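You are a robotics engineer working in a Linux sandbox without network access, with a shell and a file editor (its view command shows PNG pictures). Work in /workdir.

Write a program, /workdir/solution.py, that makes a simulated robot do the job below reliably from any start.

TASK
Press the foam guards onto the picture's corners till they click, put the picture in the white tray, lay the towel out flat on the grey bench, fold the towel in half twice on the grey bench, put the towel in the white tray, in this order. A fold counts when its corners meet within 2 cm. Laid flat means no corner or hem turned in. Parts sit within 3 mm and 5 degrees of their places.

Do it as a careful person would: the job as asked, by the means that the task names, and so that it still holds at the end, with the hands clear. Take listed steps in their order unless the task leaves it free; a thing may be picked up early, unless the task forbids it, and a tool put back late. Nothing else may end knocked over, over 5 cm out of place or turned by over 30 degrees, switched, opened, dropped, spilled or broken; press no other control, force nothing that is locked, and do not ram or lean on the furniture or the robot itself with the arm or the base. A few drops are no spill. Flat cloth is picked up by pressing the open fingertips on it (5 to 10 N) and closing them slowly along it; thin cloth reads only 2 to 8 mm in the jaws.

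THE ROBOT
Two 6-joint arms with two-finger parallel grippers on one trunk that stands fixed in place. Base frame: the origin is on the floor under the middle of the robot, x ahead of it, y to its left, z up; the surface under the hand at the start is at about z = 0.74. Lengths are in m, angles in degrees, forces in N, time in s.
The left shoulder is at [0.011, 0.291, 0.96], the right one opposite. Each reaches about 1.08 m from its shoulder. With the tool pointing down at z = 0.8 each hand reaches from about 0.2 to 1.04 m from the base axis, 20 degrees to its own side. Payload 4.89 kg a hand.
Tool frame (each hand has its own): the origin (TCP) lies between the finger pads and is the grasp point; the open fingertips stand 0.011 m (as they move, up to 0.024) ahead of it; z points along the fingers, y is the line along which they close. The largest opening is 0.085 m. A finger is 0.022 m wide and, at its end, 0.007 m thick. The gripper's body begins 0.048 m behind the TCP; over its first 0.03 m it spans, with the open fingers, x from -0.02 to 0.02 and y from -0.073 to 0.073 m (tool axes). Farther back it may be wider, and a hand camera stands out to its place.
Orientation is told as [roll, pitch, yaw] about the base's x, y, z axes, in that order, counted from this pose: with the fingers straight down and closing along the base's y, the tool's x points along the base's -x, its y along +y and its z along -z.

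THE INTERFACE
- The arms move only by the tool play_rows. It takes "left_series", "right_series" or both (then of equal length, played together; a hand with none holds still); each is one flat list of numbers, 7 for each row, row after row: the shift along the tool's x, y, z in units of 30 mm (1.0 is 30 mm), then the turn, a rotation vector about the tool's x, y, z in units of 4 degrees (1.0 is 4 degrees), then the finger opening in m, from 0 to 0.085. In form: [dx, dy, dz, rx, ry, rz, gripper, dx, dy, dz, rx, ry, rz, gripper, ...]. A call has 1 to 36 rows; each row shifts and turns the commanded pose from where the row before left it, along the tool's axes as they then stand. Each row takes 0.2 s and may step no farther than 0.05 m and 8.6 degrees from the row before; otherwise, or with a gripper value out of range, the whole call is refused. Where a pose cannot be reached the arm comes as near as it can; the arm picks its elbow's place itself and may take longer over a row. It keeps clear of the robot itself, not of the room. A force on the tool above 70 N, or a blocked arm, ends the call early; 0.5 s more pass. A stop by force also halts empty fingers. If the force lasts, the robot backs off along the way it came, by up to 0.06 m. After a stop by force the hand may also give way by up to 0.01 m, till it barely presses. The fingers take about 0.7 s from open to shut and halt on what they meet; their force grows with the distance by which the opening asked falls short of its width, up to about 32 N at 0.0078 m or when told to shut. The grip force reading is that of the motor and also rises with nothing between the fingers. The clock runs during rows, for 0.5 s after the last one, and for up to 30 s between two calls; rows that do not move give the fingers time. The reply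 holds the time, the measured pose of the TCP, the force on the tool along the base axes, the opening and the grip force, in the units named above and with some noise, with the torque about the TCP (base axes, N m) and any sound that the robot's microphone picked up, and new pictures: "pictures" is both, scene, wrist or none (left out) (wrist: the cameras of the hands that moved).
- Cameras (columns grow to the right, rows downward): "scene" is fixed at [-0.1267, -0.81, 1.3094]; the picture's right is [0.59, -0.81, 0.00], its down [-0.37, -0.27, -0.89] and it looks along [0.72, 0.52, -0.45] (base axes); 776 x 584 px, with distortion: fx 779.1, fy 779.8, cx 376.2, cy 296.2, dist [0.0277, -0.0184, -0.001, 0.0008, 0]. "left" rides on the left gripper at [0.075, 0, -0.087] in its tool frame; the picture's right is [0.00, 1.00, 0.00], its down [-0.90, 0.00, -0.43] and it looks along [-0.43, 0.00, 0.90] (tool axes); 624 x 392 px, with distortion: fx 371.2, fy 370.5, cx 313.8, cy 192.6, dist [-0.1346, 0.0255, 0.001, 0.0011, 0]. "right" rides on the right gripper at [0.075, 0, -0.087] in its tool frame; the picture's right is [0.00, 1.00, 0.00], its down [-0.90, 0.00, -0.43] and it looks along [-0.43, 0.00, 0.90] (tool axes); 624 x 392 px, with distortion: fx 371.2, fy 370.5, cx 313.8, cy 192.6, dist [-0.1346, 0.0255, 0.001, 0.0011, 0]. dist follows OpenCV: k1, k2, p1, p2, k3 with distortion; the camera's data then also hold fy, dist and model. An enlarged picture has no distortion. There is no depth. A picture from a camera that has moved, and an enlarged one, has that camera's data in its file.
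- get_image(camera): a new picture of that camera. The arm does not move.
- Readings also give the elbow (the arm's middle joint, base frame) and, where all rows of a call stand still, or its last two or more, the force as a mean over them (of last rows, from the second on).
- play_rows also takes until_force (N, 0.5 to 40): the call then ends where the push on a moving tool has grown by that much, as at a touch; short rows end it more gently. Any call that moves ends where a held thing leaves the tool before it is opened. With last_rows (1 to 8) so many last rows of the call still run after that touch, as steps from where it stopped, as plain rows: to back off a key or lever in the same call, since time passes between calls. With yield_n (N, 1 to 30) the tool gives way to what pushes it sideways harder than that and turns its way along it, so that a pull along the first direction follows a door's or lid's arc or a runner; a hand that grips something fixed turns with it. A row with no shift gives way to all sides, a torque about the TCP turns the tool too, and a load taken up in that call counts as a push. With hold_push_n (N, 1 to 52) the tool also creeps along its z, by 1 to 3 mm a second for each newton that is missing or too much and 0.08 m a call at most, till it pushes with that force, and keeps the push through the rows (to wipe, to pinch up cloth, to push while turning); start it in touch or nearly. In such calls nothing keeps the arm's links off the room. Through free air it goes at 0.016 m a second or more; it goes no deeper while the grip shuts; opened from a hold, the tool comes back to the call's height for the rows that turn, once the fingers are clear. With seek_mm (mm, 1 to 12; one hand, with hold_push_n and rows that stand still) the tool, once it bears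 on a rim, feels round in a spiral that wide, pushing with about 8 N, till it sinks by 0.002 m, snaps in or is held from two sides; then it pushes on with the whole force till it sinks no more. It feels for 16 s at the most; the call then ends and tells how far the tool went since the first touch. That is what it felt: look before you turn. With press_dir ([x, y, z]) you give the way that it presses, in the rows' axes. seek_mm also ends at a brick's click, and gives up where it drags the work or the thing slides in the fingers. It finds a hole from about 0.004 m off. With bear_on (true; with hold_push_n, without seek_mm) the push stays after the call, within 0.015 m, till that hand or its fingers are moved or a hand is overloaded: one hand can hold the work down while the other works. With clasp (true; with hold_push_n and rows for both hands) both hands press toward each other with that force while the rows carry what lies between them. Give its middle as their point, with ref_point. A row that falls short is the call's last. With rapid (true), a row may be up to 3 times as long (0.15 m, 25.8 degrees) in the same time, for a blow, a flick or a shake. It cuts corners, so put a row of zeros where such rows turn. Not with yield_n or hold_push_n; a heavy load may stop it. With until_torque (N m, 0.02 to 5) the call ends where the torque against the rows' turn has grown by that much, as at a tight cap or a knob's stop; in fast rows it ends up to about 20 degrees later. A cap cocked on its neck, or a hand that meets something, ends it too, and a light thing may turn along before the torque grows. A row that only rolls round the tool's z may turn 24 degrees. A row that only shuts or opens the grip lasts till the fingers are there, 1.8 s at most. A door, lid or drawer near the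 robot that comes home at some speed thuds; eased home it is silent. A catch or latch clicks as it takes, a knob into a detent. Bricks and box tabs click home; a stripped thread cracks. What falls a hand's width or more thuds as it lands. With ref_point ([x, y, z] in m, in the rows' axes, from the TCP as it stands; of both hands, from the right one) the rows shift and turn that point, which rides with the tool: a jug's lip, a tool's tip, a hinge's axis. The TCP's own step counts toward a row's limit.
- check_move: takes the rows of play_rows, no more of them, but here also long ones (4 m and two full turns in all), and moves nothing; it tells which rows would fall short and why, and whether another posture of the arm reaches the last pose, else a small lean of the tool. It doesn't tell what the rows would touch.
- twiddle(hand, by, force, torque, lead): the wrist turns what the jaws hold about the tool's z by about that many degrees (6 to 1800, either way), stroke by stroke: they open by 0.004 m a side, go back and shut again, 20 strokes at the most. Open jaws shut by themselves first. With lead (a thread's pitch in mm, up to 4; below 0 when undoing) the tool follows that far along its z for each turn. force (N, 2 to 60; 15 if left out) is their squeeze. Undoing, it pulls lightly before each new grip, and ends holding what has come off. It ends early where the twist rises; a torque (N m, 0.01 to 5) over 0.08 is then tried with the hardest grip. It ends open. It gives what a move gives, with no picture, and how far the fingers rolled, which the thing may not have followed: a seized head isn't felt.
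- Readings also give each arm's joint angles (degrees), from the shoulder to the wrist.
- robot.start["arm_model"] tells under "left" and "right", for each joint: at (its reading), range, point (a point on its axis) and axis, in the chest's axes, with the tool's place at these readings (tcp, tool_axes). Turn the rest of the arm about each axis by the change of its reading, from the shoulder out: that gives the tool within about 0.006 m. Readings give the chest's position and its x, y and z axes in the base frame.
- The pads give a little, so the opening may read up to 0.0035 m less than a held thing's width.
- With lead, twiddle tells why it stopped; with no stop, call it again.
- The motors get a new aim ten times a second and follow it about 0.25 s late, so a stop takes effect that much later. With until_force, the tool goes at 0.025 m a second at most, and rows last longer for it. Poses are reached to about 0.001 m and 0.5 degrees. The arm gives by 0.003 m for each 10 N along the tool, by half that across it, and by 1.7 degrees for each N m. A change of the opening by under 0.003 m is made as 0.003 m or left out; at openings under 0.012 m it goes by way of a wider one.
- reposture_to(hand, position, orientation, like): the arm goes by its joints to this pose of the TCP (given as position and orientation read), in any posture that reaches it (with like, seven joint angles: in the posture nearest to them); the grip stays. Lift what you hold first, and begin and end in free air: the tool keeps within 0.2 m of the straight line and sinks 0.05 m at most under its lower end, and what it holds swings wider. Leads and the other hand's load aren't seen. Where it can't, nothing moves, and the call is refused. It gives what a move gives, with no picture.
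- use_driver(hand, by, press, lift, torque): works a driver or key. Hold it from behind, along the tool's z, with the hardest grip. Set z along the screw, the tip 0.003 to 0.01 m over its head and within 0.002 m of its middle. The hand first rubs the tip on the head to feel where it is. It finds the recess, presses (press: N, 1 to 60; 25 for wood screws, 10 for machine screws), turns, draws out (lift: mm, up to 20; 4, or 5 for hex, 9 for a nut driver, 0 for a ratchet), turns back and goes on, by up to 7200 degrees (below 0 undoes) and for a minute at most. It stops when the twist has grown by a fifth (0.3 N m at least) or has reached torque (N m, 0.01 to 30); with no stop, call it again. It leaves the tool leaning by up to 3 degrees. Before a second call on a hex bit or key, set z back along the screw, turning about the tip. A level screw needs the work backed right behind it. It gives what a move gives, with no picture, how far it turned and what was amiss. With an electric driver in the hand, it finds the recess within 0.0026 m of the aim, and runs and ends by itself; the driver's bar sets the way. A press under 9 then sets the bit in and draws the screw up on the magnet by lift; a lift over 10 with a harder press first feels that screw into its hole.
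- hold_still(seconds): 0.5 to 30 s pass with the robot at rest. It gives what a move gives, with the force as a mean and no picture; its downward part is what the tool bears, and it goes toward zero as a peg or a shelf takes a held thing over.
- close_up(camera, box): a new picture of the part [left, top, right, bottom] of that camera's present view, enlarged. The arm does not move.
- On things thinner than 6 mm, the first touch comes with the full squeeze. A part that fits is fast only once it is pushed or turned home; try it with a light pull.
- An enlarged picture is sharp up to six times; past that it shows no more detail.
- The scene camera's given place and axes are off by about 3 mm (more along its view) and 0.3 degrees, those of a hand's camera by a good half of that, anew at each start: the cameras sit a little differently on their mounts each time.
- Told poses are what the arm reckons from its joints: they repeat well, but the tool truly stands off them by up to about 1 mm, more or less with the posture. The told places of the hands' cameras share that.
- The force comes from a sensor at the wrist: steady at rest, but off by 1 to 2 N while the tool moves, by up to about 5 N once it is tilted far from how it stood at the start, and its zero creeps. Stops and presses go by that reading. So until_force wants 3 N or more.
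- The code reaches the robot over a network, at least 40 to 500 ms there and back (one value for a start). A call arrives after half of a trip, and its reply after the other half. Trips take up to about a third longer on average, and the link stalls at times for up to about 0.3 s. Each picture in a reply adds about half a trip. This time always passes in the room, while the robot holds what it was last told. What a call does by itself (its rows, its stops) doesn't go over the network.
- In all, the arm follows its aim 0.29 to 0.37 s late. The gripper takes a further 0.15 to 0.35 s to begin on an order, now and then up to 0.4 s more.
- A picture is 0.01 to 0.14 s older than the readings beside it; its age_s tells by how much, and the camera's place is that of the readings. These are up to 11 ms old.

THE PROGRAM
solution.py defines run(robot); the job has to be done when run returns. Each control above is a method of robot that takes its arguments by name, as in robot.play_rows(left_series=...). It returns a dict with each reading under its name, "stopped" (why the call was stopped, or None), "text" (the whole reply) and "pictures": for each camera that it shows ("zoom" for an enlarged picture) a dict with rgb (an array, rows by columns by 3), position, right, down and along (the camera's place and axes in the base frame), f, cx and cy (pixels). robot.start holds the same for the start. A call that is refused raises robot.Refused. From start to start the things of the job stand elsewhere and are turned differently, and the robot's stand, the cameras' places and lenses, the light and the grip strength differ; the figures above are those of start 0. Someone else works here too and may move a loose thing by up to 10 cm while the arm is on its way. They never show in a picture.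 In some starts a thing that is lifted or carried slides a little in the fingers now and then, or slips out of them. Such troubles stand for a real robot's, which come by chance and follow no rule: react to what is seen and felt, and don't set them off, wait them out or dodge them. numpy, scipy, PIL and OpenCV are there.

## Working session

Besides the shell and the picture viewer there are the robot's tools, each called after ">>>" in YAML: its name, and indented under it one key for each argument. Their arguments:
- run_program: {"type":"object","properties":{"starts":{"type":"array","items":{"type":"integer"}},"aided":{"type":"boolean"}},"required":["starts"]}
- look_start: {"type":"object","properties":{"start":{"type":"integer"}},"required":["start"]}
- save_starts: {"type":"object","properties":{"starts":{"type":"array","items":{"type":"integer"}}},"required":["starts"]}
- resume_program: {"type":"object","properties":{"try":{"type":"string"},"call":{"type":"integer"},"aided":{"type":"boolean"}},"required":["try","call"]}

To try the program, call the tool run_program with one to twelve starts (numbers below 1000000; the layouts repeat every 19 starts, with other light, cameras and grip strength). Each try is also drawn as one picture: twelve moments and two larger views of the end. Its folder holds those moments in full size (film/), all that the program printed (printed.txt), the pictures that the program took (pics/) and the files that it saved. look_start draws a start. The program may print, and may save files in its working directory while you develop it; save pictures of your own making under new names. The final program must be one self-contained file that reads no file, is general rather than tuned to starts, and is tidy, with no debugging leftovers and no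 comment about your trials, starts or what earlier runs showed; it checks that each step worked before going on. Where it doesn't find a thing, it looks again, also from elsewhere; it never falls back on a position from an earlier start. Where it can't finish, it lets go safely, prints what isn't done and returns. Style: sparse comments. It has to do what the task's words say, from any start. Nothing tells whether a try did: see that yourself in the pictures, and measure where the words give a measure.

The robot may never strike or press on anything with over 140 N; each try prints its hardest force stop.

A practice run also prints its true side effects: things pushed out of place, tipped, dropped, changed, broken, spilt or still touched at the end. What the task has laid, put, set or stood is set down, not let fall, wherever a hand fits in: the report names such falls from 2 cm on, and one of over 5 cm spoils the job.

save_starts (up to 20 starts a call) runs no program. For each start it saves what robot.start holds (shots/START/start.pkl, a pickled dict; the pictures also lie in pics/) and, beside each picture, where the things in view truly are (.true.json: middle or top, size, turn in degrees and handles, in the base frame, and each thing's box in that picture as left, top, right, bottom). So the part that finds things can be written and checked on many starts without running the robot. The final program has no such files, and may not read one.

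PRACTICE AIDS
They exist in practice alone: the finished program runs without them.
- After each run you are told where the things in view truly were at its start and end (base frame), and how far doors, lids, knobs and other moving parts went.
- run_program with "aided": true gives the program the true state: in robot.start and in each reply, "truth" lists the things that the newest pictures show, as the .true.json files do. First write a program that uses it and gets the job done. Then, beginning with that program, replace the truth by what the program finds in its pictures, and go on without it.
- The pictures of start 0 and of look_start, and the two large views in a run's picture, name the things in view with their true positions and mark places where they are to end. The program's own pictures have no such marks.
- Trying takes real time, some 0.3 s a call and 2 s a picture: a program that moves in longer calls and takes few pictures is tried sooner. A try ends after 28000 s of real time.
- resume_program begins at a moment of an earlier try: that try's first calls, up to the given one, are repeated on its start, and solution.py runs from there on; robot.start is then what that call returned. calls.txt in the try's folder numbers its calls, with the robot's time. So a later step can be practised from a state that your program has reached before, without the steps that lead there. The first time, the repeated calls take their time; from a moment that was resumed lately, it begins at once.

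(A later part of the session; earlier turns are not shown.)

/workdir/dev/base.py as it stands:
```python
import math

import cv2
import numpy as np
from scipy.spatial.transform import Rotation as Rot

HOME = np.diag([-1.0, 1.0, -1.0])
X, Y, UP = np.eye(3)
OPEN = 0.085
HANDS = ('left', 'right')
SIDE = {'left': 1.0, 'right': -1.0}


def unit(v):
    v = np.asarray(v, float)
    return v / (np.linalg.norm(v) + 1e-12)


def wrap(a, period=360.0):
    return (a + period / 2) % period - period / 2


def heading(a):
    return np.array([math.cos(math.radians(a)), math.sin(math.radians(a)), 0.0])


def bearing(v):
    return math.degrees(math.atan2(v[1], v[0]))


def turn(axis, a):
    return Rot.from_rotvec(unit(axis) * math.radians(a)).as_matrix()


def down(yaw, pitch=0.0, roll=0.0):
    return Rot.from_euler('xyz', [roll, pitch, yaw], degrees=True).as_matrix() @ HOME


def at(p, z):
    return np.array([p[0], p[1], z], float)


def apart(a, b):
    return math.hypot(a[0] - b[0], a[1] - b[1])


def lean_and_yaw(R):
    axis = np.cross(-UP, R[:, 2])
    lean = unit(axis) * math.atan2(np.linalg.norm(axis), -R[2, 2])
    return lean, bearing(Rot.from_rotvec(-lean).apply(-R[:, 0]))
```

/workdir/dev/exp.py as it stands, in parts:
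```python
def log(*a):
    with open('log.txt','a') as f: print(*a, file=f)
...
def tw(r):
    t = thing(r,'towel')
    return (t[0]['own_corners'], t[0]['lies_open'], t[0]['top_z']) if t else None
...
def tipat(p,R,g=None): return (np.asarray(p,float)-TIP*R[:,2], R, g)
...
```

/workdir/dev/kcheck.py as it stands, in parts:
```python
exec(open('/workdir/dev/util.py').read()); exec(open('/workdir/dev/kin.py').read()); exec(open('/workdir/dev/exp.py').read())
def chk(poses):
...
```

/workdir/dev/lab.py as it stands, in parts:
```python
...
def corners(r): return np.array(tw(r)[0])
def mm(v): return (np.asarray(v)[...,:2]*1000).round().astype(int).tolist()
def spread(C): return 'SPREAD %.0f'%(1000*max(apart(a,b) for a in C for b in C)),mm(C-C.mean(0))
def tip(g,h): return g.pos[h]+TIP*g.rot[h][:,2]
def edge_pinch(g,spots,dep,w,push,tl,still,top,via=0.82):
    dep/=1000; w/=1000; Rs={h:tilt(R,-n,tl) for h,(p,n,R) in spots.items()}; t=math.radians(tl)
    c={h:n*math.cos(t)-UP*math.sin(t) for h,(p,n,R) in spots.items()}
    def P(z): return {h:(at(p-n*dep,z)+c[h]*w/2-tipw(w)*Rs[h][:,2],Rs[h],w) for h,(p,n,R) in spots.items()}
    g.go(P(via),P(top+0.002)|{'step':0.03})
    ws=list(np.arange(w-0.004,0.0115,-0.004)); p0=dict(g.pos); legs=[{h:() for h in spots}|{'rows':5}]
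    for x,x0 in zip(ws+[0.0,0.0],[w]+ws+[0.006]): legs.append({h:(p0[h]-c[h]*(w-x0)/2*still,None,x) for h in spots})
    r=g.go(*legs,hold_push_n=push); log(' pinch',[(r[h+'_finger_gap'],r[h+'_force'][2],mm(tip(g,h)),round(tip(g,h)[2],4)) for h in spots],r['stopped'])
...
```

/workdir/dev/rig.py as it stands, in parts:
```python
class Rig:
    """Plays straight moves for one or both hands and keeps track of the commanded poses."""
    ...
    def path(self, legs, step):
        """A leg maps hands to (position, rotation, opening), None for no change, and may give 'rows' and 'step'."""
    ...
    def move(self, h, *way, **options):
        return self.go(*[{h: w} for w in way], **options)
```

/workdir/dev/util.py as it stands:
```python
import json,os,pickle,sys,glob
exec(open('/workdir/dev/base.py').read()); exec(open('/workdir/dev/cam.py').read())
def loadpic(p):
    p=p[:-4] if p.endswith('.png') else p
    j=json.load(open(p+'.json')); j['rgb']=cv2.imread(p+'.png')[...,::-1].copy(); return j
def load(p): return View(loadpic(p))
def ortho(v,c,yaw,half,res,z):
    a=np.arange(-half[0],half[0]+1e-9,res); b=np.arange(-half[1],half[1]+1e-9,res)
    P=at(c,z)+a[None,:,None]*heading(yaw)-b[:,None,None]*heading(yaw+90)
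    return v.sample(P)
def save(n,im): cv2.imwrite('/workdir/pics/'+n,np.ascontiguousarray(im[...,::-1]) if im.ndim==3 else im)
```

>>> run_program:
  starts: [9,28,47,66,85,104,123,142,161,180,199,218]
  aided: true

```text
start 9: the program ran to its end; ended at 127 s after 40 calls; force stops 0; side effects: none; picture: runs/013_start9/film.png
truly, at the start (base frame, m): corner guard middle [0.774, 0.004, 0.763], turned 96.0 degrees; corner guard middle [0.699, -0.004, 0.763], turned 96.0 degrees; corner guard middle [0.764, 0.103, 0.763], turned 96.0 degrees; corner guard middle [0.688, 0.095, 0.763], turned 96.0 degrees; picture middle [0.566, 0.032, 0.764], turned 96.0 degrees; white tray top [0.516, -0.661, 0.744], turned -94.0 degrees; towel middle [0.536, -0.218, 0.761], its own corners [[0.495, -0.244, 0.743], [0.578, -0.324, 0.743], [0.561, -0.082, 0.743], [0.383, -0.206, 0.743]], 29% lying open; grey bench top [0.72, -0.32, 0.74], turned -90.0 degrees; picture board middle [0.644, 0.04, 0.749], turned 96.0 degrees; white tray middle [0.516, -0.661, 0.767], turned -94.0 degrees
truly, at the end (base frame, m): corner guard middle [0.697, 0.232, 0.763], turned 95.0 degrees; picture middle [0.567, 0.271, 0.764], turned 96.0 degrees; towel middle [0.489, -0.133, 0.757], its own corners [[0.394, -0.212, 0.756], [0.385, -0.212, 0.766], [0.566, -0.07, 0.743], [0.412, -0.164, 0.743]], 28% lying open; grey bench top [0.72, -0.32, 0.74], turned -90.0 degrees; picture board middle [0.644, 0.278, 0.749], turned 96.0 degrees

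start 28: the program ran to its end; ended at 149 s after 40 calls; force stops 0; side effects: none; picture: runs/013_start28/film.png
truly, at the start (base frame, m): corner guard middle [0.774, 0.004, 0.763], turned 96.0 degrees; corner guard middle [0.699, -0.004, 0.763], turned 96.0 degrees; corner guard middle [0.764, 0.104, 0.763], turned 96.0 degrees; corner guard middle [0.688, 0.096, 0.763], turned 96.0 degrees; picture middle [0.566, 0.032, 0.764], turned 96.0 degrees; white tray top [0.516, -0.66, 0.744], turned -94.0 degrees; towel middle [0.536, -0.218, 0.761], its own corners [[0.495, -0.244, 0.743], [0.578, -0.324, 0.743], [0.562, -0.082, 0.743], [0.383, -0.206, 0.743]], 29% lying open; grey bench top [0.72, -0.32, 0.74], turned -90.0 degrees; picture board middle [0.644, 0.04, 0.749], turned 96.0 degrees; white tray middle [0.516, -0.66, 0.767], turned -94.0 degrees
truly, at the end (base frame, m): corner guard middle [0.773, 0.24, 0.763], turned 95.0 degrees; corner guard middle [0.698, 0.233, 0.763], turned 95.0 degrees; corner guard middle [0.764, 0.339, 0.763], turned 95.0 degrees; corner guard middle [0.688, 0.332, 0.763], turned 96.0 degrees; picture middle [0.566, 0.271, 0.764], turned 96.0 degrees; towel middle [0.603, -0.037, 0.757], its own corners [[0.702, -0.2, 0.743], [0.66, 0.006, 0.742], [0.487, 0.075, 0.744], [0.57, 0.007, 0.742]], 38% lying open; grey bench top [0.72, -0.32, 0.74], turned -90.0 degrees; picture board middle [0.644, 0.278, 0.749], turned 95.0 degrees

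start 47: the program ran to its end; ended at 125 s after 40 calls; force stops 0; side effects: none; picture: runs/013_start47/film.png
truly, at the start (base frame, m): corner guard middle [0.774, 0.004, 0.763], turned 96.0 degrees; corner guard middle [0.699, -0.004, 0.763], turned 96.0 degrees; corner guard middle [0.764, 0.103, 0.763], turned 96.0 degrees; corner guard middle [0.688, 0.095, 0.763], turned 96.0 degrees; picture middle [0.566, 0.032, 0.764], turned 96.0 degrees; white tray top [0.516, -0.661, 0.744], turned -94.0 degrees; towel middle [0.536, -0.218, 0.761], its own corners [[0.495, -0.244, 0.743], [0.578, -0.324, 0.743], [0.561, -0.082, 0.743], [0.383, -0.206, 0.743]], 29% lying open; grey bench top [0.72, -0.32, 0.74], turned -90.0 degrees; picture board middle [0.644, 0.04, 0.749], turned 96.0 degrees; white tray middle [0.516, -0.661, 0.767], turned -94.0 degrees
truly, at the end (base frame, m): corner guard middle [0.77, 0.23, 0.763], turned 92.0 degrees; corner guard middle [0.696, 0.227, 0.763], turned 95.0 degrees; corner guard middle [0.766, 0.325, 0.763], turned 92.0 degrees; corner guard middle [0.69, 0.323, 0.763], turned 92.0 degrees; picture middle [0.567, 0.268, 0.764], turned 96.0 degrees; towel middle [0.491, -0.153, 0.752], its own corners [[0.377, -0.214, 0.743], [0.362, -0.211, 0.748], [0.368, -0.194, 0.759], [0.558, -0.064, 0.745]], 31% lying open; grey bench top [0.72, -0.32, 0.74], turned -90.0 degrees; picture board middle [0.644, 0.275, 0.749], turned 96.0 degrees

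start 66: the program ran to its end; ended at 133 s after 40 calls; force stops 0; side effects: none; picture: runs/013_start66/film.png
truly, at the start (base frame, m): corner guard middle [0.774, 0.004, 0.763], turned 96.0 degrees; corner guard middle [0.699, -0.004, 0.763], turned 96.0 degrees; corner guard middle [0.764, 0.104, 0.763], turned 96.0 degrees; corner guard middle [0.688, 0.096, 0.763], turned 96.0 degrees; picture middle [0.566, 0.032, 0.764], turned 96.0 degrees; white tray top [0.516, -0.66, 0.744], turned -94.0 degrees; towel middle [0.536, -0.218, 0.761], its own corners [[0.495, -0.244, 0.743], [0.578, -0.324, 0.743], [0.562, -0.082, 0.743], [0.383, -0.206, 0.743]], 29% lying open; grey bench top [0.72, -0.32, 0.74], turned -90.0 degrees; picture board middle [0.644, 0.04, 0.749], turned 96.0 degrees; white tray middle [0.516, -0.66, 0.767], turned -94.0 degrees
truly, at the end (base frame, m): corner guard middle [0.768, 0.229, 0.763], turned 91.0 degrees; corner guard middle [0.694, 0.227, 0.763], turned 93.0 degrees; picture middle [0.566, 0.269, 0.764], turned 96.0 degrees; towel middle [0.49, -0.163, 0.762], its own corners [[0.493, -0.225, 0.745], [0.38, -0.206, 0.743], [0.363, -0.202, 0.743], [0.426, -0.216, 0.743]], 22% lying open; grey bench top [0.72, -0.32, 0.74], turned -90.0 degrees; picture board middle [0.643, 0.275, 0.749], turned 95.0 degrees

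start 85: the program ran to its end; ended at 139 s after 40 calls; force stops 1, the hardest at 70 N; side effects: none; picture: runs/013_start85/film.png
truly, at the start (base frame, m): corner guard middle [0.774, 0.004, 0.763], turned 96.0 degrees; corner guard middle [0.699, -0.004, 0.763], turned 96.0 degrees; corner guard middle [0.764, 0.103, 0.763], turned 96.0 degrees; corner guard middle [0.688, 0.095, 0.763], turned 96.0 degrees; picture middle [0.566, 0.032, 0.764], turned 96.0 degrees; white tray top [0.516, -0.661, 0.744], turned -94.0 degrees; towel middle [0.536, -0.218, 0.761], its own corners [[0.495, -0.244, 0.743], [0.578, -0.324, 0.743], [0.561, -0.082, 0.743], [0.383, -0.206, 0.743]], 29% lying open; grey bench top [0.72, -0.32, 0.74], turned -90.0 degrees; picture board middle [0.644, 0.04, 0.749], turned 96.0 degrees; white tray middle [0.516, -0.661, 0.767], turned -94.0 degrees
truly, at the end (base frame, m): corner guard middle [0.768, 0.227, 0.763], turned 91.0 degrees; corner guard middle [0.694, 0.227, 0.763], turned 93.0 degrees; corner guard middle [0.766, 0.321, 0.763], turned 90.0 degrees; corner guard middle [0.69, 0.321, 0.763], turned 90.0 degrees; picture middle [0.567, 0.269, 0.764], turned 96.0 degrees; white tray top [0.516, -0.661, 0.744], turned -94.0 degrees; towel middle [0.629, -0.062, 0.752], its own corners [[0.787, -0.25, 0.743], [0.773, 0.047, 0.749], [0.43, 0.058, 0.743], [0.607, 0.058, 0.748]], 56% lying open; grey bench top [0.72, -0.32, 0.74], turned -90.0 degrees; picture board middle [0.644, 0.275, 0.749], turned 95.0 degrees

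start 104: the program ran to its end; ended at 136 s after 40 calls; force stops 0; side effects: none; picture: runs/013_start104/film.png
truly, at the start (base frame, m): corner guard middle [0.774, 0.004, 0.763], turned 96.0 degrees; corner guard middle [0.699, -0.004, 0.763], turned 96.0 degrees; corner guard middle [0.764, 0.104, 0.763], turned 96.0 degrees; corner guard middle [0.688, 0.096, 0.763], turned 96.0 degrees; picture middle [0.566, 0.032, 0.764], turned 96.0 degrees; white tray top [0.516, -0.66, 0.744], turned -94.0 degrees; towel middle [0.536, -0.218, 0.761], its own corners [[0.495, -0.244, 0.743], [0.578, -0.324, 0.743], [0.562, -0.082, 0.743], [0.383, -0.206, 0.743]], 29% lying open; grey bench top [0.72, -0.32, 0.74], turned -90.0 degrees; picture board middle [0.644, 0.04, 0.749], turned 96.0 degrees; white tray middle [0.516, -0.66, 0.767], turned -94.0 degrees
truly, at the end (base frame, m): corner guard middle [0.773, 0.234, 0.763], turned 94.0 degrees; corner guard middle [0.698, 0.229, 0.763], turned 94.0 degrees; picture middle [0.568, 0.269, 0.764], turned 96.0 degrees; towel middle [0.47, -0.146, 0.757], its own corners [[0.501, -0.212, 0.743], [0.337, -0.192, 0.744], [0.34, -0.184, 0.749], [0.435, -0.149, 0.755]], 27% lying open; grey bench top [0.72, -0.32, 0.74], turned -90.0 degrees; picture board middle [0.645, 0.276, 0.749], turned 95.0 degrees

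start 123: the program ran to its end; ended at 136 s after 40 calls; force stops 0; side effects: none; picture: runs/013_start123/film.png
truly, at the start (base frame, m): corner guard middle [0.774, 0.004, 0.763], turned 96.0 degrees; corner guard middle [0.699, -0.004, 0.763], turned 96.0 degrees; corner guard middle [0.764, 0.103, 0.763], turned 96.0 degrees; corner guard middle [0.688, 0.095, 0.763], turned 96.0 degrees; picture middle [0.566, 0.032, 0.764], turned 96.0 degrees; white tray top [0.516, -0.661, 0.744], turned -94.0 degrees; towel middle [0.536, -0.218, 0.761], its own corners [[0.495, -0.244, 0.743], [0.578, -0.324, 0.743], [0.561, -0.082, 0.743], [0.383, -0.206, 0.743]], 29% lying open; grey bench top [0.72, -0.32, 0.74], turned -90.0 degrees; picture board middle [0.644, 0.04, 0.749], turned 96.0 degrees; white tray middle [0.516, -0.661, 0.767], turned -94.0 degrees
truly, at the end (base frame, m): corner guard middle [0.77, 0.23, 0.763], turned 92.0 degrees; corner guard middle [0.696, 0.228, 0.763], turned 94.0 degrees; picture middle [0.567, 0.269, 0.764], turned 96.0 degrees; towel middle [0.522, -0.15, 0.76], its own corners [[0.521, -0.223, 0.743], [0.398, -0.197, 0.743], [0.382, -0.196, 0.743], [0.525, -0.218, 0.747]], 23% lying open; grey bench top [0.72, -0.32, 0.74], turned -90.0 degrees; picture board middle [0.644, 0.276, 0.749], turned 95.0 degrees

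start 142: the program ran to its end; ended at 137 s after 40 calls; force stops 0; side effects: none; picture: runs/013_start142/film.png
truly, at the start (base frame, m): corner guard middle [0.774, 0.004, 0.763], turned 96.0 degrees; corner guard middle [0.699, -0.004, 0.763], turned 96.0 degrees; corner guard middle [0.764, 0.104, 0.763], turned 96.0 degrees; corner guard middle [0.688, 0.096, 0.763], turned 96.0 degrees; picture middle [0.566, 0.032, 0.764], turned 96.0 degrees; white tray top [0.516, -0.66, 0.744], turned -94.0 degrees; towel middle [0.536, -0.218, 0.761], its own corners [[0.495, -0.244, 0.743], [0.578, -0.324, 0.743], [0.562, -0.082, 0.743], [0.383, -0.206, 0.743]], 29% lying open; grey bench top [0.72, -0.32, 0.74], turned -90.0 degrees; picture board middle [0.644, 0.04, 0.749], turned 96.0 degrees; white tray middle [0.516, -0.66, 0.767], turned -94.0 degrees
truly, at the end (base frame, m): corner guard middle [0.773, 0.237, 0.763], turned 95.0 degrees; corner guard middle [0.698, 0.231, 0.763], turned 95.0 degrees; corner guard middle [0.765, 0.336, 0.763], turned 95.0 degrees; corner guard middle [0.689, 0.33, 0.763], turned 95.0 degrees; picture middle [0.566, 0.27, 0.764], turned 96.0 degrees; towel middle [0.475, -0.152, 0.757], its own corners [[0.359, -0.217, 0.746], [0.35, -0.192, 0.746], [0.352, -0.187, 0.753], [0.5, -0.187, 0.748]], 27% lying open; grey bench top [0.72, -0.32, 0.74], turned -90.0 degrees; picture board middle [0.644, 0.277, 0.749], turned 95.0 degrees

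start 161: the program ran to its end; ended at 132 s after 40 calls; force stops 0; side effects: none; picture: runs/013_start161/film.png
truly, at the start (base frame, m): corner guard middle [0.774, 0.004, 0.763], turned 96.0 degrees; corner guard middle [0.699, -0.004, 0.763], turned 96.0 degrees; corner guard middle [0.764, 0.104, 0.763], turned 96.0 degrees; corner guard middle [0.688, 0.096, 0.763], turned 96.0 degrees; picture middle [0.566, 0.032, 0.764], turned 96.0 degrees; white tray top [0.516, -0.66, 0.744], turned -94.0 degrees; towel middle [0.536, -0.218, 0.761], its own corners [[0.495, -0.244, 0.743], [0.578, -0.324, 0.743], [0.562, -0.082, 0.743], [0.383, -0.206, 0.743]], 29% lying open; grey bench top [0.72, -0.32, 0.74], turned -90.0 degrees; picture board middle [0.644, 0.04, 0.749], turned 96.0 degrees; white tray middle [0.516, -0.66, 0.767], turned -94.0 degrees
truly, at the end (base frame, m): corner guard middle [0.771, 0.235, 0.763], turned 94.0 degrees; corner guard middle [0.697, 0.23, 0.763], turned 94.0 degrees; corner guard middle [0.765, 0.332, 0.763], turned 93.0 degrees; corner guard middle [0.689, 0.328, 0.763], turned 93.0 degrees; picture middle [0.566, 0.27, 0.764], turned 96.0 degrees; white tray top [0.516, -0.66, 0.744], turned -94.0 degrees; towel middle [0.61, -0.078, 0.749], its own corners [[0.798, -0.234, 0.743], [0.778, 0.064, 0.748], [0.489, 0.065, 0.746], [0.519, -0.038, 0.743]], 68% lying open; grey bench top [0.72, -0.32, 0.74], turned -90.0 degrees; picture board middle [0.644, 0.277, 0.749], turned 95.0 degrees

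start 180: the program ran to its end; ended at 130 s after 40 calls; force stops 1, the hardest at 70 N; side effects: none; picture: runs/013_start180/film.png
truly, at the start (base frame, m): corner guard middle [0.774, 0.004, 0.763], turned 96.0 degrees; corner guard middle [0.699, -0.004, 0.763], turned 96.0 degrees; corner guard middle [0.764, 0.103, 0.763], turned 96.0 degrees; corner guard middle [0.688, 0.095, 0.763], turned 96.0 degrees; picture middle [0.566, 0.032, 0.764], turned 96.0 degrees; white tray top [0.516, -0.661, 0.744], turned -94.0 degrees; towel middle [0.536, -0.218, 0.761], its own corners [[0.495, -0.244, 0.743], [0.578, -0.324, 0.743], [0.561, -0.082, 0.743], [0.383, -0.206, 0.743]], 29% lying open; grey bench top [0.72, -0.32, 0.74], turned -90.0 degrees; picture board middle [0.644, 0.04, 0.749], turned 96.0 degrees; white tray middle [0.516, -0.661, 0.767], turned -94.0 degrees
truly, at the end (base frame, m): corner guard middle [0.772, 0.239, 0.763], turned 95.0 degrees; corner guard middle [0.696, 0.233, 0.763], turned 95.0 degrees; corner guard middle [0.687, 0.332, 0.763], turned 95.0 degrees; picture middle [0.565, 0.271, 0.764], turned 96.0 degrees; towel middle [0.589, -0.065, 0.751], its own corners [[0.737, -0.242, 0.743], [0.741, 0.041, 0.75], [0.424, 0.087, 0.743], [0.517, 0.003, 0.753]], 63% lying open; grey bench top [0.72, -0.32, 0.74], turned -90.0 degrees; picture board middle [0.642, 0.278, 0.749], turned 95.0 degrees

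start 199: the program ran to its end; ended at 127 s after 40 calls; force stops 0; side effects: none; picture: runs/013_start199/film.png
truly, at the start (base frame, m): corner guard middle [0.774, 0.004, 0.763], turned 96.0 degrees; corner guard middle [0.699, -0.004, 0.763], turned 96.0 degrees; corner guard middle [0.764, 0.103, 0.763], turned 96.0 degrees; corner guard middle [0.688, 0.095, 0.763], turned 96.0 degrees; picture middle [0.566, 0.032, 0.764], turned 96.0 degrees; white tray top [0.516, -0.661, 0.744], turned -94.0 degrees; towel middle [0.536, -0.218, 0.761], its own corners [[0.495, -0.244, 0.743], [0.578, -0.324, 0.743], [0.561, -0.082, 0.743], [0.383, -0.206, 0.743]], 29% lying open; grey bench top [0.72, -0.32, 0.74], turned -90.0 degrees; picture board middle [0.644, 0.04, 0.749], turned 96.0 degrees; white tray middle [0.516, -0.661, 0.767], turned -94.0 degrees
truly, at the end (base frame, m): corner guard middle [0.772, 0.234, 0.763], turned 94.0 degrees; corner guard middle [0.697, 0.229, 0.763], turned 95.0 degrees; corner guard middle [0.765, 0.333, 0.763], turned 94.0 degrees; corner guard middle [0.689, 0.328, 0.763], turned 94.0 degrees; picture middle [0.567, 0.269, 0.764], turned 96.0 degrees; white tray top [0.516, -0.661, 0.744], turned -94.0 degrees; towel middle [0.464, -0.147, 0.756], its own corners [[0.367, -0.238, 0.745], [0.342, -0.209, 0.749], [0.342, -0.199, 0.752], [0.476, -0.16, 0.748]], 28% lying open; grey bench top [0.72, -0.32, 0.74], turned -90.0 degrees; picture board middle [0.644, 0.276, 0.749], turned 96.0 degrees

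start 218: the program ran to its end; ended at 141 s after 40 calls; force stops 0; side effects: none; picture: runs/013_start218/film.png
truly, at the start (base frame, m): corner guard middle [0.774, 0.004, 0.763], turned 96.0 degrees; corner guard middle [0.699, -0.004, 0.763], turned 96.0 degrees; corner guard middle [0.764, 0.104, 0.763], turned 96.0 degrees; corner guard middle [0.688, 0.096, 0.763], turned 96.0 degrees; picture middle [0.566, 0.032, 0.764], turned 96.0 degrees; white tray top [0.516, -0.66, 0.744], turned -94.0 degrees; towel middle [0.536, -0.218, 0.761], its own corners [[0.495, -0.244, 0.743], [0.578, -0.324, 0.743], [0.562, -0.082, 0.743], [0.383, -0.206, 0.743]], 29% lying open; grey bench top [0.72, -0.32, 0.74], turned -90.0 degrees; picture board middle [0.644, 0.04, 0.749], turned 96.0 degrees; white tray middle [0.516, -0.66, 0.767], turned -94.0 degrees
truly, at the end (base frame, m): corner guard middle [0.767, 0.224, 0.763], turned 91.0 degrees; corner guard middle [0.694, 0.224, 0.763], turned 91.0 degrees; corner guard middle [0.766, 0.317, 0.763], turned 88.0 degrees; corner guard middle [0.691, 0.318, 0.763], turned 89.0 degrees; picture middle [0.567, 0.267, 0.764], turned 96.0 degrees; towel middle [0.53, -0.16, 0.756], its own corners [[0.437, -0.19, 0.743], [0.431, -0.213, 0.756], [0.389, -0.2, 0.743], [0.551, -0.172, 0.761]], 32% lying open; grey bench top [0.72, -0.32, 0.74], turned -90.0 degrees; picture board middle [0.644, 0.274, 0.749], turned 95.0 degrees
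```

```bash
cd /workdir; for s in 9 28 47 66 85 104 123 142 161 180 199 218; do grep -E '^V|FOLD|MOVED' runs/013_start$s/log.txt | sed 's/, /,/g' | cut -c1-220 ; done; tail -n +5 runs/013_start9/log.txt | cut -c1-200
```

```text
V 0 (0,(22,32,7,0,1),(28,38,10,0,1),0,(35,45,10,15,1),(49,55,8,0,0))
FOLD1 (0.52,0.76) ERR [10,-11] [21,2] STILL [[-2,9],[-3,-2]]
FOLD2 (0.28,0.785) SPREAD 197 [[-15,-40],[-27,-37],[79,118],[-38,-40]] REL3 [[23,0],[11,3],[117,158],[0,0]] STILL [[2,-3],[0,-1]]
MOVED (35,45,10,15,1) (0.26,0.801) SPREAD 208 [[-30,-54],[-46,-46],[94,108],[-17,-9]] CHANGE [[-16,-13],[-20,-8],[14,-9],[20,32]]
MOVED (49,55,8,0,0) (0.28,0.796) SPREAD 230 [[-45,-47],[-54,-47],[127,94],[-27,1]] CHANGE [[-15,6],[-8,-2],[33,-14],[-10,9]]
V 1 (0,(20,40,7,0,0),(25,50,10,0,0),0,(49,55,8,0,0),(40,50,10,8,1))
FOLD1 (1.0,0.751) ERR [412,-21] [411,-22] STILL [[9,6],[10,-6]]
FOLD2 (1.0,0.751) SPREAD 507 [[198,-158],[214,137],[-198,158],[-213,-136]] REL3 [[411,-22],[427,273],[15,294],[0,0]] STILL [[0,0],[0,0]]
MOVED (49,55,8,0,0) (0.64,0.783) SPREAD 401 [[148,-194],[126,92],[-168,53],[-105,50]] CHANGE [[-50,-36],[-88,-45],[30,-105],[108,186]]
MOVED (40,50,10,8,1) (0.38,0.797) SPREAD 349 [[97,-172],[55,34],[-118,103],[-35,35]] CHANGE [[-50,22],[-70,-58],[51,50],[70,-15]]
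V 2 (0,(30,40,7,0,1),(28,38,10,8,1),25,(40,50,10,8,1),(30,40,7,20,1))
FOLD1 (0.51,0.762) ERR [-5,-8] [2,3] STILL [[0,6],[-6,-3]]
FOLD2 (0.27,0.771) SPREAD 13 [[-2,-1],[-2,-5],[3,8],[0,-3]] REL3 [[-2,2],[-2,-2],[3,10],[0,0]] STILL [[-5,-4],[-1,-3]]
MOVED (40,50,10,8,1) (0.31,0.779) SPREAD 246 [[-39,-43],[-55,-40],[-49,-25],[142,108]] CHANGE [[-37,-43],[-53,-36],[-52,-33],[141,110]]
MOVED (30,40,7,20,1) (0.31,0.778) SPREAD 245 [[-39,-43],[-54,-40],[-48,-23],[142,107]] CHANGE [[-1,0],[0,0],[0,2],[0,-1]]
V 3 (14,(22,32,7,0,1),(28,38,10,0,1),0,(30,40,7,20,1),(35,45,10,15,1))
FOLD1 (0.51,0.765) ERR [9,-20] [9,-2] STILL [[-4,2],[-6,-6]]
FOLD2 (0.25,0.774) SPREAD 14 [[2,-3],[9,-1],[-4,5],[-5,-1]] REL3 [[7,-2],[14,0],[1,6],[0,0]] STILL [[-6,4],[-4,4]]
MOVED (30,40,7,20,1) (0.26,0.782) SPREAD 18 [[4,-4],[4,1],[-12,5],[3,-1]] CHANGE [[3,-1],[-4,2],[-7,0],[9,0]]
MOVED (35,45,10,15,1) (0.22,0.791) SPREAD 132 [[78,-13],[-35,6],[-52,10],[11,-4]] CHANGE [[73,-9],[-40,6],[-41,5],[7,-3]]
V 4 (14,(20,40,7,0,0),(28,38,10,8,1),0,(35,45,10,15,1),(40,50,10,8,1))
FOLD1 (1.0,0.749) ERR [411,-27] [414,-26] STILL [[10,5],[13,-6]]
FOLD2 (1.0,0.749) SPREAD 510 [[198,-161],[214,134],[-197,161],[-216,-135]] REL3 [[414,-26],[430,269],[19,296],[0,0]] STILL [[0,0],[0,0]]
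MOVED (35,45,10,15,1) (0.68,0.778) SPREAD 477 [[160,-213],[128,83],[-197,104],[-89,27]] CHANGE [[-39,-52],[-87,-52],[-1,-57],[126,161]]
MOVED (40,50,10,8,1) (0.56,0.792) SPREAD 472 [[138,-228],[124,69],[-219,80],[-42,80]] CHANGE [[-22,-15],[-4,-14],[-22,-24],[47,53]]
V 5 (14,(30,40,7,0,1),(25,50,10,0,0),0,(49,55,8,0,0),(30,40,7,20,1))
FOLD1 (0.52,0.76) ERR [-9,-24] [6,-11] STILL [[0,7],[-9,-3]]
FOLD2 (0.27,0.775) SPREAD 19 [[6,-8],[-12,-1],[3,6],[2,4]] REL3 [[4,-12],[-14,-5],[1,2],[0,0]] STILL [[7,15],[9,16]]
MOVED (49,55,8,0,0) (0.27,0.779) SPREAD 156 [[-25,-10],[-46,-4],[-39,5],[110,8]] CHANGE [[-31,-2],[-34,-3],[-42,-1],[108,5]]
MOVED (30,40,7,20,1) (0.27,0.787) SPREAD 165 [[98,-28],[-66,-8],[-63,0],[32,35]] CHANGE [[123,-18],[-20,-4],[-24,-5],[-78,27]]
V 6 (14,(22,32,7,0,1),(35,45,10,8,1),0,(40,50,10,8,1),(35,45,10,15,1))
FOLD1 (0.53,0.759) ERR [7,-24] [24,-16] STILL [[-1,6],[-5,-3]]
FOLD2 (0.28,0.777) SPREAD 35 [[17,-15],[0,6],[-9,8],[-8,2]] REL3 [[25,-17],[8,4],[-1,6],[0,0]] STILL [[5,-4],[4,-3]]
MOVED (40,50,10,8,1) (0.23,0.791) SPREAD 121 [[52,-7],[-48,6],[-62,10],[57,-10]] CHANGE [[35,9],[-48,1],[-52,2],[66,-12]]
MOVED (35,45,10,15,1) (0.23,0.792) SPREAD 145 [[64,-14],[-58,12],[-75,13],[68,-9]] CHANGE [[12,-8],[-10,5],[-13,2],[11,0]]
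V 7 (14,(30,40,7,0,1),(28,38,10,0,1),25,(30,40,7,20,1),(49,55,8,0,0))
FOLD1 (0.51,0.763) ERR [-6,-19] [3,-5] STILL [[0,6],[-6,-6]]
FOLD2 (0.26,0.772) SPREAD 25 [[1,-13],[-4,7],[2,12],[1,-6]] REL3 [[0,-7],[-5,13],[1,18],[0,0]] STILL [[-2,-5],[1,-3]]
MOVED (30,40,7,20,1) (0.27,0.771) SPREAD 22 [[3,-13],[-2,7],[0,9],[-1,-2]] CHANGE [[2,0],[2,0],[-2,-3],[-2,4]]
MOVED (49,55,8,0,0) (0.27,0.788) SPREAD 150 [[-31,-21],[-40,4],[-38,9],[110,9]] CHANGE [[-34,-8],[-38,-3],[-38,0],[111,11]]
V 8 (20,(22,32,7,0,1),(28,38,10,8,1),25,(35,45,10,15,1),(30,40,7,20,1))
FOLD1 (1.0,0.75) ERR [407,-11] [413,-15] STILL [[4,3],[1,0]]
FOLD2 (1.0,0.75) SPREAD 506 [[201,-154],[209,141],[-198,152],[-212,-139]] REL3 [[413,-15],[421,280],[14,291],[0,0]] STILL [[0,0],[0,0]]
MOVED (35,45,10,15,1) (0.7,0.786) SPREAD 445 [[156,-197],[143,100],[-176,99],[-123,-1]] CHANGE [[-45,-43],[-66,-41],[22,-53],[89,138]]
MOVED (30,40,7,20,1) (0.68,0.785) SPREAD 430 [[152,-198],[132,100],[-157,101],[-127,-2]] CHANGE [[-4,-1],[-11,0],[19,2],[-4,-1]]
V 9 (20,(20,40,7,0,0),(35,45,10,8,1),25,(49,55,8,0,0),(35,45,10,15,1))
FOLD1 (1.0,0.751) ERR [410,-31] [414,-32] STILL [[11,7],[8,-6]]
FOLD2 (1.0,0.751) SPREAD 509 [[195,-163],[217,131],[-193,162],[-219,-131]] REL3 [[414,-32],[436,262],[26,293],[0,0]] STILL [[0,0],[0,0]]
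MOVED (49,55,8,0,0) (0.63,0.79) SPREAD 458 [[137,-210],[141,72],[-192,108],[-86,29]] CHANGE [[-58,-48],[-76,-59],[1,-54],[133,160]]
MOVED (35,45,10,15,1) (0.63,0.791) SPREAD 454 [[132,-214],[136,69],[-181,115],[-88,31]] CHANGE [[-5,-4],[-5,-4],[11,6],[-2,1]]
V 10 (20,(30,40,7,0,1),(28,38,10,0,1),0,(40,50,10,8,1),(49,55,8,0,0))
FOLD1 (0.52,0.758) ERR [-8,-28] [8,-18] STILL [[-1,5],[-12,-3]]
FOLD2 (0.27,0.775) SPREAD 41 [[6,-23],[-5,8],[1,18],[-2,-4]] REL3 [[8,-19],[-3,12],[3,22],[0,0]] STILL [[0,-6],[0,-5]]
MOVED (40,50,10,8,1) (0.27,0.786) SPREAD 161 [[-27,-26],[-47,4],[-39,10],[114,12]] CHANGE [[-33,-3],[-42,-4],[-40,-8],[116,16]]
MOVED (49,55,8,0,0) (0.28,0.79) SPREAD 143 [[-15,-37],[-40,-8],[-40,2],[94,41]] CHANGE [[12,-11],[8,-12],[-1,-8],[-20,29]]
V 11 (20,(22,32,7,0,1),(25,50,10,0,0),25,(30,40,7,20,1),(40,50,10,8,1))
FOLD1 (0.53,0.757) ERR [9,-24] [28,-20] STILL [[1,6],[-14,0]]
FOLD2 (0.29,0.772) SPREAD 34 [[20,-9],[-1,-1],[-13,0],[-8,11]] REL3 [[28,-20],[7,-12],[-5,-11],[0,0]] STILL [[8,17],[8,17]]
MOVED (30,40,7,20,1) (0.32,0.785) SPREAD 169 [[-6,10],[-13,-17],[-73,-10],[93,19]] CHANGE [[-27,19],[-13,-16],[-61,-10],[100,8]]
MOVED (40,50,10,8,1) (0.32,0.786) SPREAD 164 [[-15,4],[-21,-19],[-63,-6],[99,22]] CHANGE [[-9,-6],[-8,-2],[10,4],[6,3]]
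taut t 27.1 l [0.599, 0.0163, 1.1928] [-0.2, 0.2, -0.1] F [-0.6, -2.1, 0.4] gap 0.0039 gf 38.9 r [0.5999, -0.1747, 1.1928] [0.1, -0.2, 0.1] F [0.5, 2.2, -0.5] gap 0.0048 gf 25.3 stopped in row 1 (left
FLAT [[787, -233], [808, 63], [394, 71], [379, -208]] (0.98, 0.755)
 pinch [(0.0031, 7.9, [790, 47], np.float64(0.7415)), (0.0031, 6.4, [769, -215], np.float64(0.7419))] None
 held [(0.0025, 0.5, [410, 52]), (0.0, 0.0, [398, -190])] stopped in row 26 (right hand): the held thing left the tool; the commanded pose is now the measured one
FOLD1 (0.52, 0.76) ERR [10, -11] [21, 2] STILL [[-2, 9], [-3, -2]]
 pinch [(0.0048, 10.3, [422, 53], np.float64(0.744)), (0.0064, 8.9, [566, 47], np.float64(0.744))] None
 held [(0.0039, 0.5, [404, -191]), (0.0064, 1.9, [554, -201])] None
FOLD2 (0.28, 0.785) SPREAD 197 [[-15, -40], [-27, -37], [79, 118], [-38, -40]] REL3 [[23, 0], [11, 3], [117, 158], [0, 0]] STILL [[2, -3], [0, -1]]
 pinch [(0.0067, 7.9, [414, -125], np.float64(0.7443))] None
 hang 0.0059 ([[0.557, -0.201, 0.969], [0.56, -0.199, 0.988], [0.526, -0.096, 0.83], [0.533, -0.158, 0.955]], 0.12, 1.009)
MOVED (35, 45, 10, 15, 1) (0.26, 0.801) SPREAD 208 [[-30, -54], [-46, -46], [94, 108], [-17, -9]] CHANGE [[-16, -13], [-20, -8], [14, -9], [20, 32]]
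 pinch [(0.0081, 8.4, [421, -115], np.float64(0.7471))] None
 hang 0.0081 ([[0.54, -0.175, 0.979], [0.536, -0.175, 0.991], [0.548, -0.078, 0.845], [0.559, -0.126, 0.964]], 0.12, 1.024)
MOVED (49, 55, 8, 0, 0) (0.28, 0.796) SPREAD 230 [[-45, -47], [-54, -47], [127, 94], [-27, 1]] CHANGE [[-15, 6], [-8, -2], [33, -14], [-10, 9]]
```

```bash
cd /workdir; cut -c1-110 runs/013_start47/calls.txt | head -42; ls runs/013_start47/pics | head -40; cat runs/013_start47/log.txt | cut -c1-200 | tail -n +5
```

```text
1 3.4 s play_rows
2 5.1 s play_rows
3 6.8 s play_rows
4 9.6 s play_rows
5 12.1 s play_rows
6 15.1 s play_rows
7 16.7 s play_rows
8 18.4 s play_rows
9 22.5 s play_rows
10 25.8 s play_rows
11 27.3 s play_rows
12 35.2 s play_rows
13 38.8 s play_rows
14 41.9 s play_rows
15 44.5 s play_rows
16 48.4 s play_rows
17 54.1 s play_rows
18 57.1 s play_rows
19 60.4 s play_rows
20 63.1 s play_rows
21 67.6 s play_rows
22 72.0 s play_rows
23 75.0 s play_rows
24 78.1 s play_rows
25 81.5 s play_rows
26 83.2 s play_rows
27 87.2 s play_rows
28 90.7 s play_rows
29 93.9 s play_rows
30 95.2 s play_rows
31 99.8 s play_rows
32 102.7 s play_rows
33 104.1 s play_rows
34 105.9 s play_rows
35 109.5 s play_rows
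36 113.0 s play_rows
37 115.9 s play_rows
38 117.2 s play_rows
39 121.8 s play_rows
40 124.8 s play_rows
000_left.json
000_left.png
000_right.json
000_right.png
000_scene.json
000_scene.png
019_left.json
019_left.png
019_right.json
019_right.png
026_left.json
026_left.png
026_right.json
026_right.png
033_left.json
033_left.png
033_right.json
033_right.png
036_right.json
036_right.png
044_scene.json
044_scene.png
046_right.json
046_right.png
048_right.json
048_right.png
055_scene.json
055_scene.png
057_right.json
057_right.png
taut t 27.3 l [0.5991, 0.0197, 1.1927] [0.0, -0.1, -0.1] F [0.1, -1.7, -0.5] gap 0.0044 gf 26.4 r [0.5999, -0.1786, 1.1919] [0.1, 0.3, -0.3] F [0.6, 1.8, -0.4] gap 0.0051 gf 16.7 stopped in row 1 (rig
FLAT [[793, -246], [816, 50], [401, 70], [386, -214]] (0.99, 0.752)
 pinch [(0.0044, 5.8, [789, 34], np.float64(0.7419)), (0.0044, 7.2, [770, -224], np.float64(0.7413))] None
 held [(0.0044, 0.9, [427, 51]), (0.0044, 0.0, [413, -197])] None
FOLD1 (0.51, 0.762) ERR [-5, -8] [2, 3] STILL [[0, 6], [-6, -3]]
 pinch [(0.0054, 10.6, [419, 49], np.float64(0.7432)), (0.0095, 7.3, [574, 37], np.float64(0.7429))] None
 held [(0.0051, 1.0, [399, -198]), (0.0088, 0.8, [558, -211])] None
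FOLD2 (0.27, 0.771) SPREAD 13 [[-2, -1], [-2, -5], [3, 8], [0, -3]] REL3 [[-2, 2], [-2, -2], [3, 10], [0, 0]] STILL [[-5, -4], [-1, -3]]
 pinch [(0.0082, 10.0, [415, -173], np.float64(0.7476))] None
 hang 0.0075 ([[0.562, -0.198, 1.003], [0.557, -0.203, 1.01], [0.585, -0.209, 1.034], [0.564, -0.061, 0.821]], 0.12, 1.034)
MOVED (40, 50, 10, 8, 1) (0.31, 0.779) SPREAD 246 [[-39, -43], [-55, -40], [-49, -25], [142, 108]] CHANGE [[-37, -43], [-53, -36], [-52, -33], [141, 110]]
 pinch [(0.0, 1.3, [394, -128], np.float64(0.7485))] None
 hang 0.0 ([[0.377, -0.214, 0.743], [0.362, -0.211, 0.748], [0.368, -0.194, 0.759], [0.558, -0.064, 0.745]], 0.31, 0.778)
MOVED (30, 40, 7, 20, 1) (0.31, 0.778) SPREAD 245 [[-39, -43], [-54, -40], [-48, -23], [142, 107]] CHANGE [[-1, 0], [0, 0], [0, 2], [0, -1]]
```

```bash
cd /workdir; cat > /tmp/v.py <<'E'
exec(open('/workdir/dev/util.py').read())
# v.py run:start:index:cam ... -> plain montage
ims=[]
for a in sys.argv[2:]:
    run,s,k,cam=a.split(':'); fs=sorted(glob.glob(f'/workdir/runs/{run}_start{s}*/pics/*_{cam}.png'))
    for kk in k.split(','):
        im=cv2.resize(cv2.imread(fs[int(kk)])[...,::-1],(468,294),interpolation=cv2.INTER_AREA).copy(); cv2.putText(im,f'{s} {os.path.basename(fs[int(kk)])[:-4]}',(4,18),0,0.5,(255,255,0),2); ims.append(im)
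n=int(sys.argv[1])
while len(ims)%n: ims.append(ims[0]*0)
save('m.png',np.vstack([np.hstack(ims[i:i+n]) for i in range(0,len(ims),n)]))
E
python3 /tmp/v.py 3 013:47:1,2,3:left 013:47:1,2,4:right 013:142:4,5,6:right
```

```text
(no output)
```

View /workdir/pics/m.png

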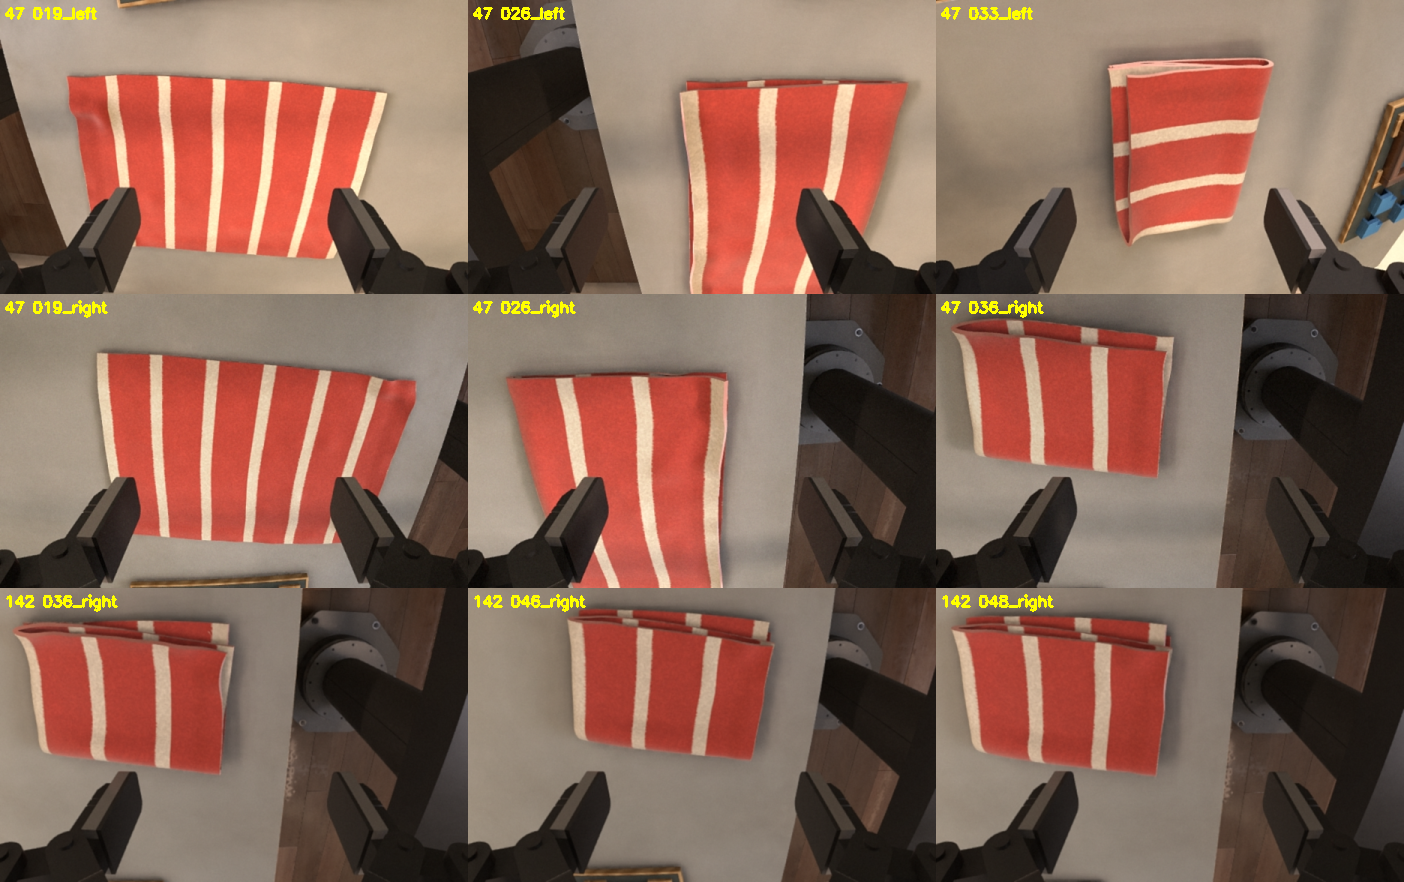

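```bash
cd /workdir; cat > dev/e12.py <<'E'
def run(robot):
    g = Rig(robot); h='right'
    r=g.move(h,(np.array([0.45,-0.17,0.95]),down(90),OPEN),pictures='wrist'); C=corners(r); log('START',*spread(C))
    for H in [(30,40,7,20,1),(40,50,7,20,1),(40,50,7,30,1),(30,40,5,30,1),(45,55,10,15,1)]:
        p=at([np.median(C[:,0]),C[:,1].mean()+0.04],0)
        edge_pinch(g,{h:(p,-X,down(90))},*H,0.766); s=tip(g,h); R=g.rot[h]; robot.get_image(camera='right')
        def T(x,z): return tipat(at(s+X*x,z),R)
        r=g.move(h,T(0.005,0.77),T(0.025,0.81),step=0.02,pictures='wrist'); log(' up',r['right_finger_gap'],(np.array(tw(r)[0])*1000-1000*tip(g,h)).round().tolist())
        g.move(h,T(0.01,0.785),T(0.0,0.764),step=0.02)
        r=g.move(h,(g.pos[h]-0.01*X,None,0.04),(),(),(g.pos[h]-0.02*X+0.04*UP,),(at(g.pos[h]+0.05*X,0.90),down(90),OPEN),step=0.03,pictures='wrist')
        D=corners(r); log('MOVED',H,tw(r)[1:],*spread(D),'CHANGE',mm((D-D.mean(0))-(C-C.mean(0)))); C=D
E
cat dev/base.py dev/cam.py dev/kin.py dev/rig.py dev/exp.py dev/lab.py dev/e12.py > solution.py
```

```text
(no output)
```

>>> resume_program:
  try: "013_start47"
  call: 23
  aided: true

```text
start 47: the program ran to its end; ended at 111 s after 31 calls; force stops 0; side effects: none; picture: runs/014_start47/film.png
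truly, at the start (base frame, m): corner guard middle [0.774, 0.004, 0.763], turned 96.0 degrees; corner guard middle [0.699, -0.004, 0.763], turned 96.0 degrees; corner guard middle [0.764, 0.103, 0.763], turned 96.0 degrees; corner guard middle [0.688, 0.095, 0.763], turned 96.0 degrees; picture middle [0.566, 0.032, 0.764], turned 96.0 degrees; white tray top [0.516, -0.661, 0.744], turned -94.0 degrees; towel middle [0.536, -0.218, 0.761], its own corners [[0.495, -0.244, 0.743], [0.578, -0.324, 0.743], [0.561, -0.082, 0.743], [0.383, -0.206, 0.743]], 29% lying open; grey bench top [0.72, -0.32, 0.74], turned -90.0 degrees; picture board middle [0.644, 0.04, 0.749], turned 96.0 degrees; white tray middle [0.516, -0.661, 0.767], turned -94.0 degrees
truly, at the end (base frame, m): corner guard middle [0.77, 0.23, 0.763], turned 92.0 degrees; corner guard middle [0.696, 0.227, 0.763], turned 95.0 degrees; corner guard middle [0.766, 0.325, 0.763], turned 92.0 degrees; corner guard middle [0.69, 0.323, 0.763], turned 92.0 degrees; picture middle [0.567, 0.268, 0.764], turned 96.0 degrees; towel middle [0.486, -0.162, 0.752], its own corners [[0.377, -0.218, 0.75], [0.377, -0.222, 0.757], [0.382, -0.21, 0.763], [0.379, -0.22, 0.745]], 27% lying open; grey bench top [0.72, -0.32, 0.74], turned -90.0 degrees
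```

```bash
cd /workdir; cut -c1-220 runs/014_start47/log.txt; ls runs/014_start47/pics/*png | tr '\n' ' ' | sed 's/runs.014_start47.pics.//g'; python3 /tmp/v.py 3 014:47:-15,-14,-13,-12,-11,-10,-9,-8,-7,-3,-2,-1:right
```

```text
START SPREAD 13 [[-2, -1], [-2, -5], [3, 8], [0, -3]]
 pinch [(0.0401, 0.1, [523, -206], np.float64(0.8919))] None
 up 0.0 [[-146.0, -12.0, -138.0], [-146.0, -16.0, -131.0], [-141.0, -4.0, -125.0], [-144.0, -14.0, -143.0]]
MOVED (30, 40, 7, 20, 1) (0.27, 0.771) SPREAD 13 [[-2, -1], [-2, -5], [3, 8], [0, -3]] CHANGE [[0, 0], [0, 0], [0, 0], [0, 0]]
 pinch [(0.05, 0.2, [523, -206], np.float64(0.8859))] None
 up 0.0 [[-147.0, -12.0, -135.0], [-147.0, -16.0, -128.0], [-142.0, -4.0, -122.0], [-145.0, -14.0, -140.0]]
MOVED (40, 50, 7, 20, 1) (0.27, 0.771) SPREAD 13 [[-2, -1], [-2, -5], [3, 8], [0, -3]] CHANGE [[0, 0], [0, 0], [0, 0], [0, 0]]
 pinch [(0.05, -0.4, [524, -206], np.float64(0.8852))] None
 up 0.0 [[-147.0, -12.0, -133.0], [-147.0, -16.0, -126.0], [-142.0, -4.0, -120.0], [-145.0, -14.0, -138.0]]
MOVED (40, 50, 7, 30, 1) (0.27, 0.771) SPREAD 13 [[-2, -1], [-2, -5], [3, 8], [0, -3]] CHANGE [[0, 0], [0, 0], [0, 0], [0, 0]]
 pinch [(0.0401, 0.1, [524, -206], np.float64(0.8834))] None
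 up 0.0 [[-147.0, -12.0, -134.0], [-147.0, -16.0, -127.0], [-142.0, -4.0, -121.0], [-145.0, -14.0, -139.0]]
MOVED (30, 40, 5, 30, 1) (0.27, 0.771) SPREAD 13 [[-2, -1], [-2, -5], [3, 8], [0, -3]] CHANGE [[0, 0], [0, 0], [0, 0], [0, 0]]
 pinch [(0.0547, -0.1, [524, -206], np.float64(0.8835))] None
 up 0.0 [[-147.0, -12.0, -133.0], [-147.0, -16.0, -126.0], [-142.0, -4.0, -120.0], [-145.0, -14.0, -138.0]]
MOVED (45, 55, 10, 15, 1) (0.27, 0.771) SPREAD 13 [[-2, -1], [-2, -5], [3, 8], [0, -3]] CHANGE [[0, 0], [0, 0], [0, 0], [0, 0]]
034_left.png 034_right.png 036_right.png 039_right.png 040_right.png 043_right.png 047_right.png 048_right.png 050_right.png 054_right.png 055_right.png 057_right.png 061_right.png 062_right.png 064_right.png 068_right.png 069_right.png 071_right.png 
```

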